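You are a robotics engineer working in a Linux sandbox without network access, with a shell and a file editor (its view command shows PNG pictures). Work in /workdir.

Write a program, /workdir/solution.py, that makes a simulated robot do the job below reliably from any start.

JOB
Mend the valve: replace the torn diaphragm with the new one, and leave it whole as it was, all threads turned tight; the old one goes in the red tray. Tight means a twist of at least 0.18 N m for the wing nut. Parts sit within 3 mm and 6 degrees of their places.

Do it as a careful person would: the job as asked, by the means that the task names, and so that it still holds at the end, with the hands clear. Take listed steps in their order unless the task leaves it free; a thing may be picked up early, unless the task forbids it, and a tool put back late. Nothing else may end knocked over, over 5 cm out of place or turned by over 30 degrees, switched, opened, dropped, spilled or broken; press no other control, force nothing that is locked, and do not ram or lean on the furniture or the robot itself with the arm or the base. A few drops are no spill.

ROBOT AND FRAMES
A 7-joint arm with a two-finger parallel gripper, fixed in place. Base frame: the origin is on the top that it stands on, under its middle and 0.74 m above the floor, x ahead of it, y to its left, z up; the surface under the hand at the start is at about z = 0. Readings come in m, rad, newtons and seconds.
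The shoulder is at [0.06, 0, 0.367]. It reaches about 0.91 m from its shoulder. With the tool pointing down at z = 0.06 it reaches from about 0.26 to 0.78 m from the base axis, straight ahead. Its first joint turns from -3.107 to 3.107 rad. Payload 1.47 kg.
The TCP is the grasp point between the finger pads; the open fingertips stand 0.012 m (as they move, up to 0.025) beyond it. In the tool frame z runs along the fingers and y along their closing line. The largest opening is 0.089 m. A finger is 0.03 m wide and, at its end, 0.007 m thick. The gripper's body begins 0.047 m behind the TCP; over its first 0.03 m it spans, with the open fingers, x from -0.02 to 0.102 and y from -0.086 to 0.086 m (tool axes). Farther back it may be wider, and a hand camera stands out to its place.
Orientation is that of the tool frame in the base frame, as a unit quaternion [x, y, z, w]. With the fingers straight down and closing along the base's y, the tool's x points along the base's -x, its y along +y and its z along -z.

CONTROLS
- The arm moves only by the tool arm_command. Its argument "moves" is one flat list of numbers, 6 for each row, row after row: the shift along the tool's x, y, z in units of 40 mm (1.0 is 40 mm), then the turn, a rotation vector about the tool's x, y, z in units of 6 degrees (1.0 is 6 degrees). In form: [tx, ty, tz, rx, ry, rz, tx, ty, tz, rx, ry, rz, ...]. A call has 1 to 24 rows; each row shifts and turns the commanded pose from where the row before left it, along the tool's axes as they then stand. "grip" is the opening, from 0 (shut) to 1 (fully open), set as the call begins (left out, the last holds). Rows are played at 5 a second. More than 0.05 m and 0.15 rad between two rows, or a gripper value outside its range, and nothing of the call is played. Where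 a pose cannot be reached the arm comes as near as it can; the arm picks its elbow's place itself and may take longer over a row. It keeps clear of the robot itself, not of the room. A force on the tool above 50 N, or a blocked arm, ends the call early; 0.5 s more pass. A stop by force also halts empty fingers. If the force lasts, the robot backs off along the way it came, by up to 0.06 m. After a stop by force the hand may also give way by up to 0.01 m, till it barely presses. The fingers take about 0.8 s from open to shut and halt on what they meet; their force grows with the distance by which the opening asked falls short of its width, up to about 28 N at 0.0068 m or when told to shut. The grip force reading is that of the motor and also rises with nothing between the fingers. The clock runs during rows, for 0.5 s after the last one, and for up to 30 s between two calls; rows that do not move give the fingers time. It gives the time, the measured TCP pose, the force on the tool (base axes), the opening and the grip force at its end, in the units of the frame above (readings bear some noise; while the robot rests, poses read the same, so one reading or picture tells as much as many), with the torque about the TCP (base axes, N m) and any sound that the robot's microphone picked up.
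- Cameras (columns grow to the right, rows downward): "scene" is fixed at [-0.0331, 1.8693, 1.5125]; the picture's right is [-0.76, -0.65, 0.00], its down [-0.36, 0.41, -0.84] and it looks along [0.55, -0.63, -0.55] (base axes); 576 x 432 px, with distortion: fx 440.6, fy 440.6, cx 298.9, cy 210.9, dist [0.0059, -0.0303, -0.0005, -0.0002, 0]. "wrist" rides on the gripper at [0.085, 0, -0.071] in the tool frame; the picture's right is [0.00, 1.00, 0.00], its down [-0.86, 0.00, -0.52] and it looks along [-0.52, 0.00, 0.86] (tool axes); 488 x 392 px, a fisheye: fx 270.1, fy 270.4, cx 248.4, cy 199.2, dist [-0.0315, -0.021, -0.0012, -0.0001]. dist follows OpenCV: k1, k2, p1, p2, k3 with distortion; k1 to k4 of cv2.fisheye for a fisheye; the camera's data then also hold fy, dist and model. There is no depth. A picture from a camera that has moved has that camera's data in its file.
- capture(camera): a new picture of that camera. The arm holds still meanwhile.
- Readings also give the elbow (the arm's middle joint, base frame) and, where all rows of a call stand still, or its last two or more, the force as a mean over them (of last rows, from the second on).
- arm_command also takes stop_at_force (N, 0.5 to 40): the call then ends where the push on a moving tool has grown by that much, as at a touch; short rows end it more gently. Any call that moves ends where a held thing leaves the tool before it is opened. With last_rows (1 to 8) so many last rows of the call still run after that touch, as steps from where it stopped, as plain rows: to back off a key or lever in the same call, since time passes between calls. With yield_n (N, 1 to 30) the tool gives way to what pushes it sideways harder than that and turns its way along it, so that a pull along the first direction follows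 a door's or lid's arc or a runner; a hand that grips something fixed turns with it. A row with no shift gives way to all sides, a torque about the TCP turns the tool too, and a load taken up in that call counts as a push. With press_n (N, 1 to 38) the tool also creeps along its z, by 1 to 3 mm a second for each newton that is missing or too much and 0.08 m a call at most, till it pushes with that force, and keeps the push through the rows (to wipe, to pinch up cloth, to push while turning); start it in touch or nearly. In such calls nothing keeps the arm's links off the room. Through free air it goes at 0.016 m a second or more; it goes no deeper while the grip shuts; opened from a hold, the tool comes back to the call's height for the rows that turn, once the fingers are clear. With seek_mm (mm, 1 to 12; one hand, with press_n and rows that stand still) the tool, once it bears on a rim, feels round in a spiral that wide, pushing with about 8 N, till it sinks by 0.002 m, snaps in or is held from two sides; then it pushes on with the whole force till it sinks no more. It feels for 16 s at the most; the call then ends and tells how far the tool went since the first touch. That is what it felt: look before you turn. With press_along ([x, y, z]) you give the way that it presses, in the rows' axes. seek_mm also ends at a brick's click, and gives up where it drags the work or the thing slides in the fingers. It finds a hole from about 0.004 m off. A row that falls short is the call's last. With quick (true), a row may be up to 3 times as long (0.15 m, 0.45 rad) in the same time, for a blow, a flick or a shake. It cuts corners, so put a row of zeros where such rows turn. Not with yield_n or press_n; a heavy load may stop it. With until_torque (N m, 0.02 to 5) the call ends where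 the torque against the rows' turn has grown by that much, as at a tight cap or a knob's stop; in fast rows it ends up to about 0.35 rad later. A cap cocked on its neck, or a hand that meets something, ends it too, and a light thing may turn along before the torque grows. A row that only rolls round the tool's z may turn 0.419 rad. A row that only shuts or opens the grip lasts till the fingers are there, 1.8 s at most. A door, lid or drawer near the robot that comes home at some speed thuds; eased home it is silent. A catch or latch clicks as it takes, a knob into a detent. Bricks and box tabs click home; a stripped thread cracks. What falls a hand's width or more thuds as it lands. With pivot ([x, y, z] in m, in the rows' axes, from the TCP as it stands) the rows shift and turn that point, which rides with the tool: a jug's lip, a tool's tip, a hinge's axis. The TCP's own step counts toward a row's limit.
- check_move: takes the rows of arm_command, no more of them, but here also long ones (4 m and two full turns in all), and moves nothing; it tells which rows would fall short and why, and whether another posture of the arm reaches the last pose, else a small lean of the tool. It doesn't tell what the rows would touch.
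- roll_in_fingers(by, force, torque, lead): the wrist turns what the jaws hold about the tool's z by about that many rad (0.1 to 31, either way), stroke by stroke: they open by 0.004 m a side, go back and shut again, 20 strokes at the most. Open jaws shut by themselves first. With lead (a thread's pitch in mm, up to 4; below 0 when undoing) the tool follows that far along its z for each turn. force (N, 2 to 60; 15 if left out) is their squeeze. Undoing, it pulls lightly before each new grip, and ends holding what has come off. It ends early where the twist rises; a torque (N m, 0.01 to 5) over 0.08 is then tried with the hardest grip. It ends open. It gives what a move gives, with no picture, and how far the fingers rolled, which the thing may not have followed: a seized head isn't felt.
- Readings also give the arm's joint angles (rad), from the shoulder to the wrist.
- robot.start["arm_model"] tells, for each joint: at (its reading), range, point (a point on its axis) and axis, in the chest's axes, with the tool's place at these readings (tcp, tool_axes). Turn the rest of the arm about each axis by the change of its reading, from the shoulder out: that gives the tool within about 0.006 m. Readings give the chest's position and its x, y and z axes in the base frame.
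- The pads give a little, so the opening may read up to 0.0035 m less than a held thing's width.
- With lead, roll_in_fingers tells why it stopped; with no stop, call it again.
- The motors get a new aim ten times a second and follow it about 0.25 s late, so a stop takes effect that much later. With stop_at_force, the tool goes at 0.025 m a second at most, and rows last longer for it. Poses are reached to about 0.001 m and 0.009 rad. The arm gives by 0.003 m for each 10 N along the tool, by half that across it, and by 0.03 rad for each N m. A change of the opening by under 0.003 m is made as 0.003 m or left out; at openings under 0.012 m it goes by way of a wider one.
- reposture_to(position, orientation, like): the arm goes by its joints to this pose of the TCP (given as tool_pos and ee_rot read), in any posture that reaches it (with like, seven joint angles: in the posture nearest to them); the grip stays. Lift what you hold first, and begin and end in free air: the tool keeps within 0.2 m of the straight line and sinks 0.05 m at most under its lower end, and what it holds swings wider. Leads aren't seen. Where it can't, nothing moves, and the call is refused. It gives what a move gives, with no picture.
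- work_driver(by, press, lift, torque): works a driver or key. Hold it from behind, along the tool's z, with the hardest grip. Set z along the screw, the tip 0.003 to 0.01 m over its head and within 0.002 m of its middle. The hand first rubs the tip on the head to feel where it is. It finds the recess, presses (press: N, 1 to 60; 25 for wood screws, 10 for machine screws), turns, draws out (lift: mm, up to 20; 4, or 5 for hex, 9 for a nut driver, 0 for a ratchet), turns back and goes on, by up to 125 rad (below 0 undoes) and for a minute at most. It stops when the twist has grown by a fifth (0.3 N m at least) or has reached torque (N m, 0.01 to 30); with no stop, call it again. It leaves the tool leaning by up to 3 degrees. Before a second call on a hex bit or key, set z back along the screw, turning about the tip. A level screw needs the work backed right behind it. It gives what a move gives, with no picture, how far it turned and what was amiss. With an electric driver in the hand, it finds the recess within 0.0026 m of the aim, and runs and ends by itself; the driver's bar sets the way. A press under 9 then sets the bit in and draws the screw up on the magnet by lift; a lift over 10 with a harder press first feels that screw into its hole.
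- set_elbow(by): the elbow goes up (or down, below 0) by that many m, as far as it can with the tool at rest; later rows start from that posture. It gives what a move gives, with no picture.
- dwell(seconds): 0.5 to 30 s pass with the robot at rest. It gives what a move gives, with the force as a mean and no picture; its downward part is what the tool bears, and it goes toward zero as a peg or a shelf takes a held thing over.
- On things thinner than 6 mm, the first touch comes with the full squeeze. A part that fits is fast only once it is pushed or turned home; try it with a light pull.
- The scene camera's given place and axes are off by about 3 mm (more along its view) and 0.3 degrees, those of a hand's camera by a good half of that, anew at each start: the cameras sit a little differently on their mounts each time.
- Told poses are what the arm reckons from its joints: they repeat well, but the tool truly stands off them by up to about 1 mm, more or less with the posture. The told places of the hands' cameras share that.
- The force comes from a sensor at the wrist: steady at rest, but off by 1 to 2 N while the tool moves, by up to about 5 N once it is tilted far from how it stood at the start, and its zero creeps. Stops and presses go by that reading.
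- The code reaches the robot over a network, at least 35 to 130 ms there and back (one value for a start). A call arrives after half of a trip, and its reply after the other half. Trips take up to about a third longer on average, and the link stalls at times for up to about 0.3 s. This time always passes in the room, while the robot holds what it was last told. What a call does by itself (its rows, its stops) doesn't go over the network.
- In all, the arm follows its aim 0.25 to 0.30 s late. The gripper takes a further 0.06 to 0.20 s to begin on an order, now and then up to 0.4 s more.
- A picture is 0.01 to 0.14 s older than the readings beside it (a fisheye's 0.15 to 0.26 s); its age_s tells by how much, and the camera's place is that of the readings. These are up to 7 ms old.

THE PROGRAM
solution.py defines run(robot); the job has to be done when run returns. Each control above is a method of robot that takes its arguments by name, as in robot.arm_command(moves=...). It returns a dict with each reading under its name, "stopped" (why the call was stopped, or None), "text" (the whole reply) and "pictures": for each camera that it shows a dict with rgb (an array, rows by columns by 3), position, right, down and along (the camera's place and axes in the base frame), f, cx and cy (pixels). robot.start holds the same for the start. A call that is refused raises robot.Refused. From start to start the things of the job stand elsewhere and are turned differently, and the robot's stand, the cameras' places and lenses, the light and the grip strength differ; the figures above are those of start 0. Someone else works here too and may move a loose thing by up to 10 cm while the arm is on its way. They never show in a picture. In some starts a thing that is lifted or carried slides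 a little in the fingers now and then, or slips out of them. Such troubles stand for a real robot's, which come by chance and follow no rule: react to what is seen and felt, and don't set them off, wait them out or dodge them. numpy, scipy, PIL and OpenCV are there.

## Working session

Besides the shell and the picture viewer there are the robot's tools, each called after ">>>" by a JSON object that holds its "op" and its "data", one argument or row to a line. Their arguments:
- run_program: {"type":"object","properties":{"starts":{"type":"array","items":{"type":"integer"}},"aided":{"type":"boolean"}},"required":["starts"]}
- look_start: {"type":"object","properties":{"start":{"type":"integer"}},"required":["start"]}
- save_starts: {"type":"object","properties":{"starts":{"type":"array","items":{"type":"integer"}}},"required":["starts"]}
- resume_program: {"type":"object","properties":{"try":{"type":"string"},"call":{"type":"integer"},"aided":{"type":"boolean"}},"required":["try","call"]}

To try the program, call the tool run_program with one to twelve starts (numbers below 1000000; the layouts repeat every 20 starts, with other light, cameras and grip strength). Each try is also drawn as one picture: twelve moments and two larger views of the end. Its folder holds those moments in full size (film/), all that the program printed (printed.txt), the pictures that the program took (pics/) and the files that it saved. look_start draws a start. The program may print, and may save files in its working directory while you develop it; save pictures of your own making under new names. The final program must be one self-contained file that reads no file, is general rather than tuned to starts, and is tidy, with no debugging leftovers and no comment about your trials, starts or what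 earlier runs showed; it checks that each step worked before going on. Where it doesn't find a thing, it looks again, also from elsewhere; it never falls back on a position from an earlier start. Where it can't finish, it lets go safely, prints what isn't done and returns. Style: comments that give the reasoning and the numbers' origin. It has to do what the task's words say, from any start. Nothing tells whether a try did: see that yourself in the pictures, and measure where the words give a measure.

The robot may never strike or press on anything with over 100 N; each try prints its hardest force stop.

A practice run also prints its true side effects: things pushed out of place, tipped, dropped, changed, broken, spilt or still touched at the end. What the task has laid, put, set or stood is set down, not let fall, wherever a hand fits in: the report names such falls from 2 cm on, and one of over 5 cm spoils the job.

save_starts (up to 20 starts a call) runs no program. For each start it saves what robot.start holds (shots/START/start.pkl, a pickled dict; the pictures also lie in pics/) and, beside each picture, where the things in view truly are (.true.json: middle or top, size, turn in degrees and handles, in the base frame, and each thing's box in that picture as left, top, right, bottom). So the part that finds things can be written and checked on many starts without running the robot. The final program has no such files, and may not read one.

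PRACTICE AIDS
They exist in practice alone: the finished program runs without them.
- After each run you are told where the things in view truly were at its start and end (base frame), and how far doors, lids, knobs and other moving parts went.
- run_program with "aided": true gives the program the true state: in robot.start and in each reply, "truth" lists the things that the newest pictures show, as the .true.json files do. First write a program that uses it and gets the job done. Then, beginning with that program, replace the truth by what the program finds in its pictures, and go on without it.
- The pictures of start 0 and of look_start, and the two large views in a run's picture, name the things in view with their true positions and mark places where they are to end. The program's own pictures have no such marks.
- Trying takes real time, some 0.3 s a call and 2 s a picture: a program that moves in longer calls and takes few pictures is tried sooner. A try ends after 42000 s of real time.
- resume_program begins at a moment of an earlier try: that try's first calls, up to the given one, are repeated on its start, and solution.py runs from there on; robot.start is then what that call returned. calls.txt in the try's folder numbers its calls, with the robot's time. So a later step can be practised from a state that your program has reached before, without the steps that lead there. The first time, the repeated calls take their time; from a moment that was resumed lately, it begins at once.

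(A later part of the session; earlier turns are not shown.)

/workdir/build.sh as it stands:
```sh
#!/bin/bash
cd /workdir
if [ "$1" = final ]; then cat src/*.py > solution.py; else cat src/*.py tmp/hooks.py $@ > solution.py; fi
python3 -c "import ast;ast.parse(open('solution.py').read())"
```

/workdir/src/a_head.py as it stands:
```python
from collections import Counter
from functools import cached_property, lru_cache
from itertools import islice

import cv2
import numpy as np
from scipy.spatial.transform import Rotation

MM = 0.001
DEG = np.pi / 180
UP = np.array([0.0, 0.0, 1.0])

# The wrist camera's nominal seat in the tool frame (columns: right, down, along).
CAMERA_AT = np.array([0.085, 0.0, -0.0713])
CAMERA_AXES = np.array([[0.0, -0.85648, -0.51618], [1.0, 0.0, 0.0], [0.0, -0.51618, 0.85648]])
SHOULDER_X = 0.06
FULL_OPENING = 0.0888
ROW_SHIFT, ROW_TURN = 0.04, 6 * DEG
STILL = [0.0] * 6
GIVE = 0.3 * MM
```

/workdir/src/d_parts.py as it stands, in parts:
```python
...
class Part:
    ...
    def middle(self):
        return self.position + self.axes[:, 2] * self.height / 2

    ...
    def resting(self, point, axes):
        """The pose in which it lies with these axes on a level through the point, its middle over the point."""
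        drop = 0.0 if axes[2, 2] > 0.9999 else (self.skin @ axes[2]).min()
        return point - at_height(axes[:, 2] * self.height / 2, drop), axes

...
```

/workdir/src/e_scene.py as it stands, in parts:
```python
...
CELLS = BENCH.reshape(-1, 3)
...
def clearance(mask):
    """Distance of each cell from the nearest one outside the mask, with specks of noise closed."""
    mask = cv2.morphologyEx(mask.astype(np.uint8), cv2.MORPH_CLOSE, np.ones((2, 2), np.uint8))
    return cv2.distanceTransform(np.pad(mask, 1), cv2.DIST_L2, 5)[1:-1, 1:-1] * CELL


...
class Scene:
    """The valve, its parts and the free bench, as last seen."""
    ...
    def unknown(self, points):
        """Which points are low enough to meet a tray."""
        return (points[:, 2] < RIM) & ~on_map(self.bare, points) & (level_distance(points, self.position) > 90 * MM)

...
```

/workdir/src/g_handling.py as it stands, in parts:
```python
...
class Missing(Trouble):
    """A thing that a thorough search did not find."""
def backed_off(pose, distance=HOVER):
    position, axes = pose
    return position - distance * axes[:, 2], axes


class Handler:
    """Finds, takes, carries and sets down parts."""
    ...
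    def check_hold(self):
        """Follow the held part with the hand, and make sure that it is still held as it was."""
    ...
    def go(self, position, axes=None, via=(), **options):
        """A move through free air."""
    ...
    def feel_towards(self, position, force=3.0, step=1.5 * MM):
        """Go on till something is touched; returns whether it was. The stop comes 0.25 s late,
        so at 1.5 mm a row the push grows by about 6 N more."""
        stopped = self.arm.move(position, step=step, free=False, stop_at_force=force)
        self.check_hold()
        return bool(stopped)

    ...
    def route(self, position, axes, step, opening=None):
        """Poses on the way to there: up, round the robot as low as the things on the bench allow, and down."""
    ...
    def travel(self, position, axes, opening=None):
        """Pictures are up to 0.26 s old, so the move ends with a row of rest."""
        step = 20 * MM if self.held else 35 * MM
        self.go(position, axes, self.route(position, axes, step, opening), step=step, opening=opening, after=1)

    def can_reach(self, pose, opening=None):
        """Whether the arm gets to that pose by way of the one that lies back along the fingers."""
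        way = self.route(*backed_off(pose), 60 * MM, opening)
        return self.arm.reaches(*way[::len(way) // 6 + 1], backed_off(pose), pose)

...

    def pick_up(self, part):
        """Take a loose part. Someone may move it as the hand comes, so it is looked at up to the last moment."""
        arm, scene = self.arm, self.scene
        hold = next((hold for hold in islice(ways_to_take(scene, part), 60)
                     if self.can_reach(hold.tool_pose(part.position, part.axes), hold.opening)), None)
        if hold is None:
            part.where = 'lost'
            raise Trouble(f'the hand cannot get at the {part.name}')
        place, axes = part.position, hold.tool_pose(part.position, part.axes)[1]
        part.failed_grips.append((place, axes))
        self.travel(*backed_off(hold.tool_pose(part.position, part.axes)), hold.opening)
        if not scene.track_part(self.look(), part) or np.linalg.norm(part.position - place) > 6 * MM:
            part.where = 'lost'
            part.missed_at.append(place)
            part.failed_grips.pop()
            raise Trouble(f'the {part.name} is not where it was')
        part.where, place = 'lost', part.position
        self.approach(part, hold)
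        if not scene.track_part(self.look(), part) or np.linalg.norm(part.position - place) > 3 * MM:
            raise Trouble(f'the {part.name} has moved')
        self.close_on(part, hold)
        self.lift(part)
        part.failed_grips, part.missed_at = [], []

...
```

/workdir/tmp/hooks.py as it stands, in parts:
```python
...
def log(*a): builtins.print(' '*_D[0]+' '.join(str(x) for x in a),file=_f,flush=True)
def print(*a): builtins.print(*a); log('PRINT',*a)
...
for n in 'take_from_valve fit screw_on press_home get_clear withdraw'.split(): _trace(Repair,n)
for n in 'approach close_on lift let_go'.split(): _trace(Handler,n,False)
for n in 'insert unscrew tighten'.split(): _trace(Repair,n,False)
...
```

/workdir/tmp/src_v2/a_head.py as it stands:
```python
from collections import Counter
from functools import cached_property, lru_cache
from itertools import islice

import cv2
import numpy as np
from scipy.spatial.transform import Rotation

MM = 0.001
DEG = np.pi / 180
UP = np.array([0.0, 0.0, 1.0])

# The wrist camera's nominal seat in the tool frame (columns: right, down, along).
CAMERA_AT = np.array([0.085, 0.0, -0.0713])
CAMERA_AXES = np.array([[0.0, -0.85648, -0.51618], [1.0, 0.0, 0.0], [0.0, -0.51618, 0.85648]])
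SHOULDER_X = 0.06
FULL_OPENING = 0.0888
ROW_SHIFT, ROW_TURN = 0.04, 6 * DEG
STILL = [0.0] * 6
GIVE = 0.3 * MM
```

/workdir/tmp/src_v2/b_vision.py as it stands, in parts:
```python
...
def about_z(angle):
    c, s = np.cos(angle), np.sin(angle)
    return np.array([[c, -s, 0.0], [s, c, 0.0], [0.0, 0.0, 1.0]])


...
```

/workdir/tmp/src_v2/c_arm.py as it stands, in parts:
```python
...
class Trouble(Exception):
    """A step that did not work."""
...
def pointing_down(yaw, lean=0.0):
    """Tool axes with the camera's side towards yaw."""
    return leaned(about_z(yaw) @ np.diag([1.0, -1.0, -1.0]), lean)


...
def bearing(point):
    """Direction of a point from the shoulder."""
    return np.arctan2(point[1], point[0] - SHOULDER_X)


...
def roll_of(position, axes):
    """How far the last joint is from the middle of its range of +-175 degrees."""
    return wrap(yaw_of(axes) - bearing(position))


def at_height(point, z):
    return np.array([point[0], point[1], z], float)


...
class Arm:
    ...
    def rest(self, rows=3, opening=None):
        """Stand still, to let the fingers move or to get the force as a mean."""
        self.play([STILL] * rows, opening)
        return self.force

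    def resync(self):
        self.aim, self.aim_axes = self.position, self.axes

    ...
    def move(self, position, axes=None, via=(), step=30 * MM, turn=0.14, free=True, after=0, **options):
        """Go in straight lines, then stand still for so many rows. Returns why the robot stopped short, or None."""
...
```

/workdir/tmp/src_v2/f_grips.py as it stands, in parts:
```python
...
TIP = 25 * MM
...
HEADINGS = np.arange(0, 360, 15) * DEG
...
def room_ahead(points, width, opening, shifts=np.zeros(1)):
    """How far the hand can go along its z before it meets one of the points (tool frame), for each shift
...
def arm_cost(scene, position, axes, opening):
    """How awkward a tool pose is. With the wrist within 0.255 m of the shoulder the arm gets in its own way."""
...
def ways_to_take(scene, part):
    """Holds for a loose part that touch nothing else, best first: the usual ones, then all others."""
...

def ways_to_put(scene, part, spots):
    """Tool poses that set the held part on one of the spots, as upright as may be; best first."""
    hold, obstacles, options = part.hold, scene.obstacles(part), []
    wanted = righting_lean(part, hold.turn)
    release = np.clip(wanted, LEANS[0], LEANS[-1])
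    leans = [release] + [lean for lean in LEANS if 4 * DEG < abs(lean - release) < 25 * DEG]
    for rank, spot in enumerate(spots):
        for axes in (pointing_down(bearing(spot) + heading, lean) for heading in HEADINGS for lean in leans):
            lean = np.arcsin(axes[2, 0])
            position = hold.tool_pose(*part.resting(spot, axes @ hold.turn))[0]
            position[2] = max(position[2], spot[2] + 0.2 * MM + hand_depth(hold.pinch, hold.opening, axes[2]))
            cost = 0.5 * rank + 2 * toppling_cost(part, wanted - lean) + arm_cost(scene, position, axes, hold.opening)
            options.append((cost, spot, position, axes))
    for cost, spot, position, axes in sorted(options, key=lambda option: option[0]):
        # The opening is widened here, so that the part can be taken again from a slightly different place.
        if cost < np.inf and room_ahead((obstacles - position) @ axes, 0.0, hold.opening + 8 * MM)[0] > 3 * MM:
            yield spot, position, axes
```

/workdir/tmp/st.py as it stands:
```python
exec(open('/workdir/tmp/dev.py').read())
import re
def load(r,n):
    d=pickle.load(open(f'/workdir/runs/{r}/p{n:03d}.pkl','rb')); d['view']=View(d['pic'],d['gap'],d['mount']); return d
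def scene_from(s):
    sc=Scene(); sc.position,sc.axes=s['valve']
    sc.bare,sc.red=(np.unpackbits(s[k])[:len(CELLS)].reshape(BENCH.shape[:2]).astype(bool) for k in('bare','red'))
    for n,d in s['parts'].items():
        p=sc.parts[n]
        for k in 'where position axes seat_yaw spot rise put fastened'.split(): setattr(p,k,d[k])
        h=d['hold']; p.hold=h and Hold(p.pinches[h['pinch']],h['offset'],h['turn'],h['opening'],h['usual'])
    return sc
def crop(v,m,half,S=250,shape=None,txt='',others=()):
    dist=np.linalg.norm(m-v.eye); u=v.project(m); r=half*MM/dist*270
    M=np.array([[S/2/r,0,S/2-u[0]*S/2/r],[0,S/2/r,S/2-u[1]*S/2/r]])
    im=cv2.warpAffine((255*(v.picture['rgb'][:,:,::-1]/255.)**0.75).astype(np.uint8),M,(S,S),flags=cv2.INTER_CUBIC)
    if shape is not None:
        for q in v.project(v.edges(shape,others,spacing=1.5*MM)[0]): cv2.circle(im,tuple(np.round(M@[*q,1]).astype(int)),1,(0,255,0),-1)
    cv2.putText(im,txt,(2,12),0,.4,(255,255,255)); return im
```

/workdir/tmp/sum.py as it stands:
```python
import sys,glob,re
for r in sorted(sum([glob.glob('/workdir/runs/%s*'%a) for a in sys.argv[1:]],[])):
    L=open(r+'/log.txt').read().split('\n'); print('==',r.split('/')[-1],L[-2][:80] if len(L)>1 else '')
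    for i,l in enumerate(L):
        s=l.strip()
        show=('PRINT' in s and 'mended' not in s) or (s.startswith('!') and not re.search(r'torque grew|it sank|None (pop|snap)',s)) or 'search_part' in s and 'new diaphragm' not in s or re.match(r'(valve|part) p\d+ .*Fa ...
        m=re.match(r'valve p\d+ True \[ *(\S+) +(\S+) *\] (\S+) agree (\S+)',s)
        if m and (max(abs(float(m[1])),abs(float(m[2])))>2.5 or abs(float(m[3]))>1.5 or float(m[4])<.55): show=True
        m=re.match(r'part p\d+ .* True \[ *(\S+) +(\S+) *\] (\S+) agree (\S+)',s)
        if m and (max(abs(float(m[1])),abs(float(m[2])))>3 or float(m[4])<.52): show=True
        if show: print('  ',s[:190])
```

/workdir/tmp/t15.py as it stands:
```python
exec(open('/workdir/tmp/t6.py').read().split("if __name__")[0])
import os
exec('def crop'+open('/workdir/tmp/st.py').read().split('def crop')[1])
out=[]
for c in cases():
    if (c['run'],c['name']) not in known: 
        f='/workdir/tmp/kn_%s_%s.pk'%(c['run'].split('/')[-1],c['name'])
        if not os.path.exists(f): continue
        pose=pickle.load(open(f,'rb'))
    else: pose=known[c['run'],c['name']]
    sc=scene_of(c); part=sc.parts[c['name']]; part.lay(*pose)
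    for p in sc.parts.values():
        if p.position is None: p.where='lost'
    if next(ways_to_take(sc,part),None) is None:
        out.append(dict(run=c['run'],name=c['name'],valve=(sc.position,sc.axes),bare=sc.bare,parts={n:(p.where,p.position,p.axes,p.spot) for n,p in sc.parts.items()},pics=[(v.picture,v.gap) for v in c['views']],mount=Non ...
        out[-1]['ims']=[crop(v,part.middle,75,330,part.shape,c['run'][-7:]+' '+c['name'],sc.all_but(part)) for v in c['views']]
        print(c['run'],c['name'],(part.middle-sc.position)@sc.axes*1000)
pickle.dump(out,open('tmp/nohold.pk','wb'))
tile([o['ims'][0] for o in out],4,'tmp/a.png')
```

View /workdir/tmp/a.png

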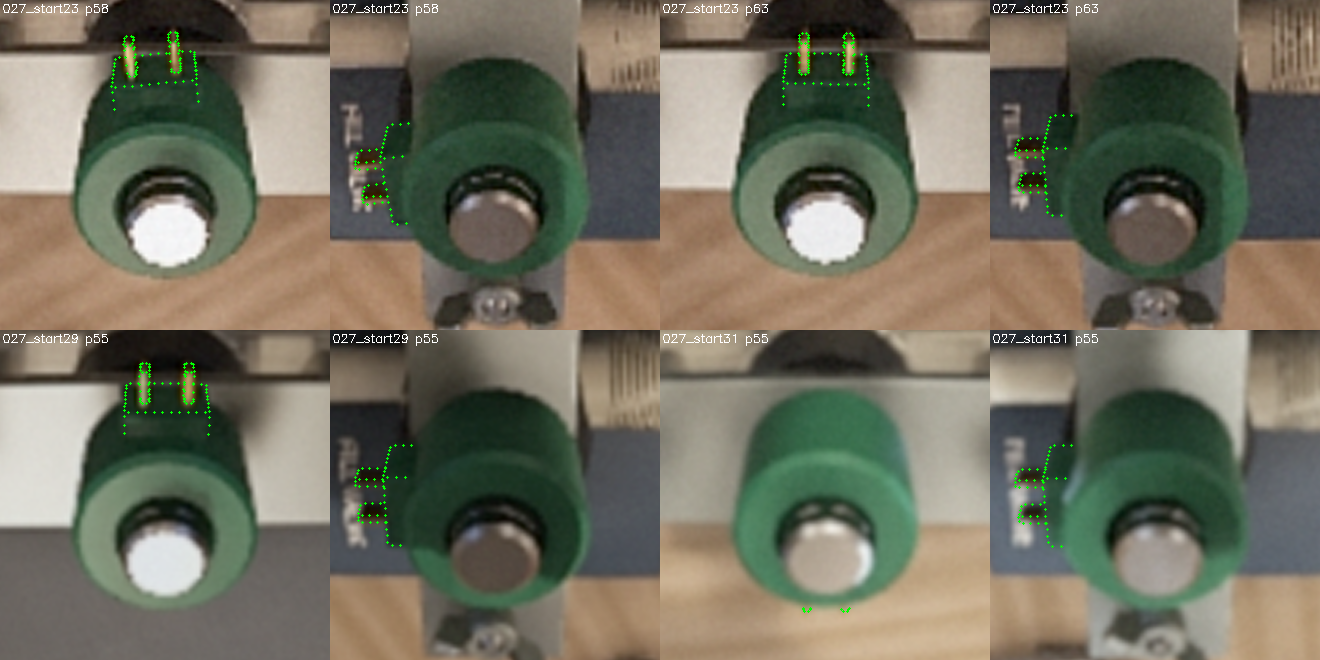

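```bash
cd /workdir; sed -i "s/for v in c\['views'\]/for v in [x['view'] for x in c['ds']]/g" tmp/t15.py; python3 tmp/t15.py
```

```text
/workdir/runs/020_start0 second wing nut [109.741 -33.382   6.046]
/workdir/runs/020_start0 torn diaphragm [46.345 33.854 24.947]
/workdir/runs/020_start13 second wing nut [-56.475 -18.257  20.361]
/workdir/runs/020_start13 torn diaphragm [26.694 25.891 24.677]
/workdir/runs/020_start3 bracket [ 32.207 -74.399   2.8  ]
/workdir/runs/020_start3 plunger [-35.394 -93.661   3.252]
/workdir/runs/020_start5 first wing nut [ 40.502 -36.64   19.821]
/workdir/runs/020_start5 bracket [ 19.356 -88.713   2.8  ]
/workdir/runs/020_start9 first wing nut [ 13.208 -40.25   23.14 ]
/workdir/runs/020_start9 bracket [ 67.472 -72.044   2.8  ]
/workdir/runs/020_start9 plunger [ 37.382 -82.195   6.562]
```

View /workdir/tmp/a.png

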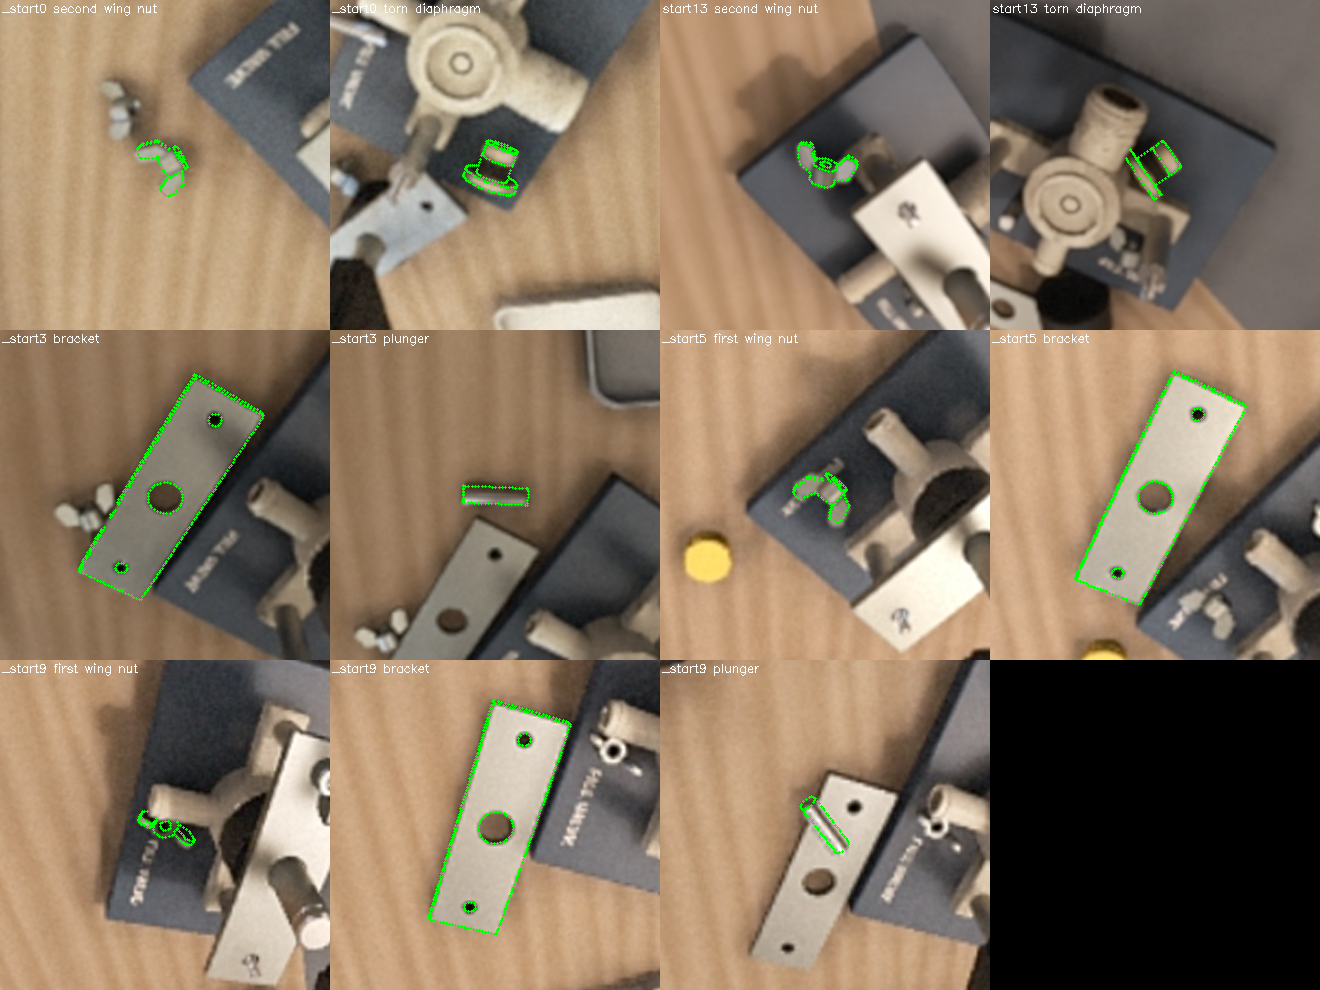

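```bash
cd /workdir; python3 - <<'E'
def sub(f,a,b):
    s=open(f).read(); assert s.count(a)==1,(f,a,s.count(a)); open(f,'w').write(s.replace(a,b))
sub('src/a_head.py',"from scipy.spatial.transform import Rotation\n","from scipy.spatial import cKDTree\nfrom scipy.spatial.transform import Rotation\n")
sub('src/f_grips.py','''def ways_to_put(scene, part, spots):
''','''def ways_to_drag(scene, part):
    """For a part that can't be taken where it lies: tool poses with the shut fingertips
    on its top, each with a shift that draws it away from what is near; best first."""
    obstacles, own = scene.obstacles(part), part.position + part.skin @ part.axes.T
    obstacles = obstacles[np.linalg.norm(obstacles - part.position, axis=1) < 0.3]
    top = at_height(part.middle, own[:, 2].max())
    trays = CELLS[scene.unknown(CELLS) & ~scene.unknown(at_height(top, 0)[None])]
    walls = cKDTree(np.vstack([obstacles[obstacles[:, 2] > own[:, 2].min() + 3 * MM], trays, [SHOULDER_X, 0, 0]])[:, :2])
    # 45 mm is room enough for a finger and its linkage.
    paths = [np.outer(np.linspace(0, 45 * MM, 7), about_z(heading)[:, 0]) for heading in HEADINGS]
    paths.sort(key=lambda path: -sum(walls.query((own + shift)[:, :2])[0].min() for shift in path))
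    options = []
    # Leaning fingers bear with one edge of their ends.
    for lean, x in ((0, 0), (0, -10), (0, 10), (-20, 13), (-35, 13), (25, -13)):
        for axes in (pointing_down(bearing(top) + heading, lean * DEG) for heading in HEADINGS):
            position = top - axes @ [x * MM, 0, TIP]
            for rank, path in enumerate(paths[:5]):
                if all(room_ahead((obstacles - position - shift) @ axes, 0.0, 0.0)[0] > MM for shift in path):
                    options.append((rank + 0.1 * abs(x) + arm_cost(scene, position, axes, 0.0), position, axes, path[-1]))
                    break
    return [way for cost, *way in sorted(options, key=lambda option: option[0]) if cost < np.inf]


def ways_to_put(scene, part, spots):
''')
sub('src/g_handling.py','''        if hold is None:
            part.where = 'lost'
            raise Trouble(f'the hand cannot get at the {part.name}')
''','''        if hold is None or len(part.failed_grips) > 4:
            self.drag_clear(part)
            raise Trouble(f'the {part.name} lay out of the fingers\\' reach')
''')
sub('src/g_handling.py','''    def pick_up(self, part):
''','''    def drag_clear(self, part):
        """Press lightly on a part with the shut fingertips, which grip better than what it lies on, and draw it away."""
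        arm, part.where, part.failed_grips = self.arm, 'lost', []
        way = next((way for way in ways_to_drag(self.scene, part)[:40] if self.can_reach(way[:2])), None)
        if way is None:
            return
        position, axes, shift = way
        self.travel(*backed_off((position, axes)), 0.0)
        self.go(*backed_off((position, axes), 10 * MM), step=10 * MM)
        if not self.feel_towards(position + (position[2] - part.middle[2] - TIP * -axes[2, 2] + 3 * MM) * axes[:, 2], 2.0):
            return part.missed_at.append(part.position)
        arm.move(arm.aim + shift, step=3 * MM, free=False, press_n=3, press_along=(-axes[2]).tolist())
        part.position = part.position + shift

    def pick_up(self, part):
''')
E
cat > tmp/t16.py <<'E'
exec(open('/workdir/tmp/st.py').read())
import time
for o in pickle.load(open('/workdir/tmp/nohold.pk','rb')):
    sc=Scene(); sc.position,sc.axes=o['valve']; sc.bare=clearance(o['bare'])>0
    for n,(w,p,a,s) in o['parts'].items():
        P=sc.parts[n]; P.where,P.position,P.axes=w,p,a
    part=sc.parts[o['name']]; t=time.time(); W=ways_to_drag(sc,part); t=time.time()-t
    s='%s %-16s at %s n %d t %.1f'%(o['run'][-7:],o['name'],((part.middle-sc.position)@sc.axes*1000).round(),len(W),t)
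    if W:
        p,a,sh=W[0]; s+=' lean %.0f roll %.0f shift %s'%(np.degrees(np.arcsin(a[2,0])),np.degrees(roll_of(p,a)),(sh@sc.axes*1000).round())
        part.position=part.position+sh; m=(part.middle-sc.position)@sc.axes
        if abs(m[0])>.075 or abs(m[1])>.055: part.position,_=part.resting(at_height(part.middle,0),part.axes)
        s+=' then holds %d'%len(list(islice(ways_to_take(sc,part),10)))
    print(s)
E
python3 tmp/t16.py
```

```text
_start0 second wing nut  at [110. -33.   6.] n 65 t 0.6 lean 0 roll 60 shift [25. 37.  0.] then holds 10
_start0 torn diaphragm   at [46. 34. 25.] n 62 t 0.6 lean 0 roll 0 shift [25. 38.  0.] then holds 0
start13 second wing nut  at [-56. -18.  20.] n 0 t 0.5
start13 torn diaphragm   at [27. 26. 25.] n 28 t 0.6 lean 0 roll 0 shift [37. 26.  0.] then holds 10
_start3 bracket          at [ 32. -74.   3.] n 14 t 0.5 lean 0 roll 45 shift [ -6. -45.   0.] then holds 10
_start3 plunger          at [-35. -94.   3.] n 81 t 0.5 lean 0 roll 0 shift [-27. -36.   0.] then holds 10
_start5 first wing nut   at [ 41. -37.  20.] n 12 t 0.6 lean 0 roll 59 shift [ -9. -44.   0.] then holds 0
_start5 bracket          at [ 19. -89.   3.] n 48 t 0.6 lean 0 roll 15 shift [ 25. -37.   0.] then holds 10
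_start9 first wing nut   at [ 13. -40.  23.] n 0 t 0.6
_start9 bracket          at [ 67. -72.   3.] n 22 t 0.5 lean 0 roll 75 shift [ -1. -45.   0.] then holds 10
_start9 plunger          at [ 37. -82.   7.] n 53 t 0.6 lean 0 roll 15 shift [ 11. -44.   0.] then holds 10
```

```bash
cd /workdir; python3 - <<'E'
def sub(f,a,b):
    s=open(f).read(); assert s.count(a)==1,(f,a,s.count(a)); open(f,'w').write(s.replace(a,b))
sub('src/f_grips.py',"((0, 0), (0, -10), (0, 10), (-20, 13), (-35, 13), (25, -13))","((0, 0), (0, -10), (0, 10), (-20, 14), (-35, 14), (25, -14), (45, -14), (60, -14))")
sub('src/g_handling.py',"position + (position[2] - part.middle[2] - TIP * -axes[2, 2] + 3 * MM) * axes[:, 2], 2.0)","position - 8 * MM * UP, 2.0)")
sub('src/g_handling.py',"        self.go(*backed_off((position, axes), 10 * MM), step=10 * MM)\n","        self.go(position + 6 * MM * UP, via=[backed_off((position + 6 * MM * UP, axes), 10 * MM)], step=10 * MM)\n")
E
python3 tmp/t16.py
```

```text
_start0 second wing nut  at [110. -33.   6.] n 86 t 0.7 lean 0 roll 60 shift [25. 37.  0.] then holds 10
_start0 torn diaphragm   at [46. 34. 25.] n 79 t 0.7 lean 0 roll 0 shift [25. 38.  0.] then holds 0
start13 second wing nut  at [-56. -18.  20.] n 10 t 0.6 lean 60 roll -31 shift [ 15. -42.   0.] then holds 0
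start13 torn diaphragm   at [27. 26. 25.] n 43 t 0.7 lean 0 roll 0 shift [37. 26.  0.] then holds 10
_start3 bracket          at [ 32. -74.   3.] n 29 t 0.7 lean 0 roll 45 shift [ -6. -45.   0.] then holds 10
_start3 plunger          at [-35. -94.   3.] n 100 t 0.6 lean 0 roll 0 shift [-27. -36.   0.] then holds 10
_start5 first wing nut   at [ 41. -37.  20.] n 27 t 0.7 lean 0 roll 59 shift [ -9. -44.   0.] then holds 0
_start5 bracket          at [ 19. -89.   3.] n 65 t 0.7 lean 0 roll 15 shift [ 25. -37.   0.] then holds 10
_start9 first wing nut   at [ 13. -40.  23.] n 1 t 0.7 lean 60 roll -46 shift [ 31. -32.   0.] then holds 9
_start9 bracket          at [ 67. -72.   3.] n 38 t 0.7 lean 0 roll 75 shift [ -1. -45.   0.] then holds 10
_start9 plunger          at [ 37. -82.   7.] n 64 t 0.7 lean 0 roll 15 shift [ 11. -44.   0.] then holds 10
```

```bash
cd /workdir; python3 - <<'E'
s=open('src/g_handling.py').read()
a=s.index("        self.travel(*backed_off((position, axes)), 0.0)\n"); b=s.index("    def pick_up(self, part):")
s=s[:a]+'''        self.travel(*backed_off((position, axes)), 0.0)
        if self.feel_towards(position + 6 * MM * UP, 4.0, 3 * MM) or not self.feel_towards(position - 8 * MM * UP, 2.0):
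            part.missed_at.append(part.position)
        else:
            arm.move(arm.aim + shift, step=3 * MM, free=False, press_n=3, press_along=(-axes[2]).tolist())
            part.position = part.position + shift
        arm.resync()
        self.feel_towards(backed_off((arm.aim + 5 * MM * UP, axes))[0], 10.0, 5 * MM)

'''+s[b:]
open('src/g_handling.py','w').write(s)
s=open('tmp/hooks.py').read()
s=s.replace("for n in 'approach close_on lift let_go'.split()","for n in 'approach close_on lift let_go drag_clear'.split()")
open('tmp/hooks.py','w').write(s)
s=open('tmp/sum.py').read()
s=s.replace("or s.startswith('hold pinch')","or s.startswith('hold pinch') or s.startswith('DROP') or 'drag_clear' in s")
open('tmp/sum.py','w').write(s)
E
cat > tmp/x_slip.py <<'E'

# ---- experiment: deliberate drops in mid-carry, to exercise the recovery
_travel=Handler.travel; _dropped=Counter(); _rng=[None]; _P=0.5
def _tr(self,position,axes,opening=None):
    part=self.held; arm=self.arm
    if _rng[0] is None: _rng[0]=np.random.default_rng(int(abs(self.scene.position[0])*1e6))
    names=[f.name for f in traceback.extract_stack()]
    phase='on' if 'insert' in names else 'off'
    if part and part.hold.usual and not _dropped[part.name,phase] and not (phase=='off' and part.name=='new diaphragm'):
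        _dropped[part.name,phase]+=1
        if _rng[0].random()<_P:
            way=self.route(position,axes,20*MM)+[(position,axes)]
            k=int(_rng[0].random()**1.3*len(way)); k=len(way)-1-k if phase=='on' else k
            if k>1: arm.move(*way[k-1],way[:k-1],step=20*MM)
            self.check_hold()
            arm.move(*way[k],step=20*MM,opening=part.hold.pinch.width+8*MM,after=2); arm.rest(6,0.0)
            log('DROP',part.name,phase,'%d/%d'%(k,len(way)),'at',(arm.position-self.scene.position)@self.scene.axes*1000)
            self.check_hold()
    return _travel(self,position,axes,opening)
Handler.travel=_tr
# give up sooner on a part, to save time
_fp=Handler.find_part; _fn=Counter()
def _f2(self,part):
    _fn[part.name]+=1
    if _fn[part.name]>9: raise Missing('dev: too many searches')
    return _fp(self,part)
Handler.find_part=_f2
E
./build.sh tmp/x_slip.py
```

```text
(no output)
```

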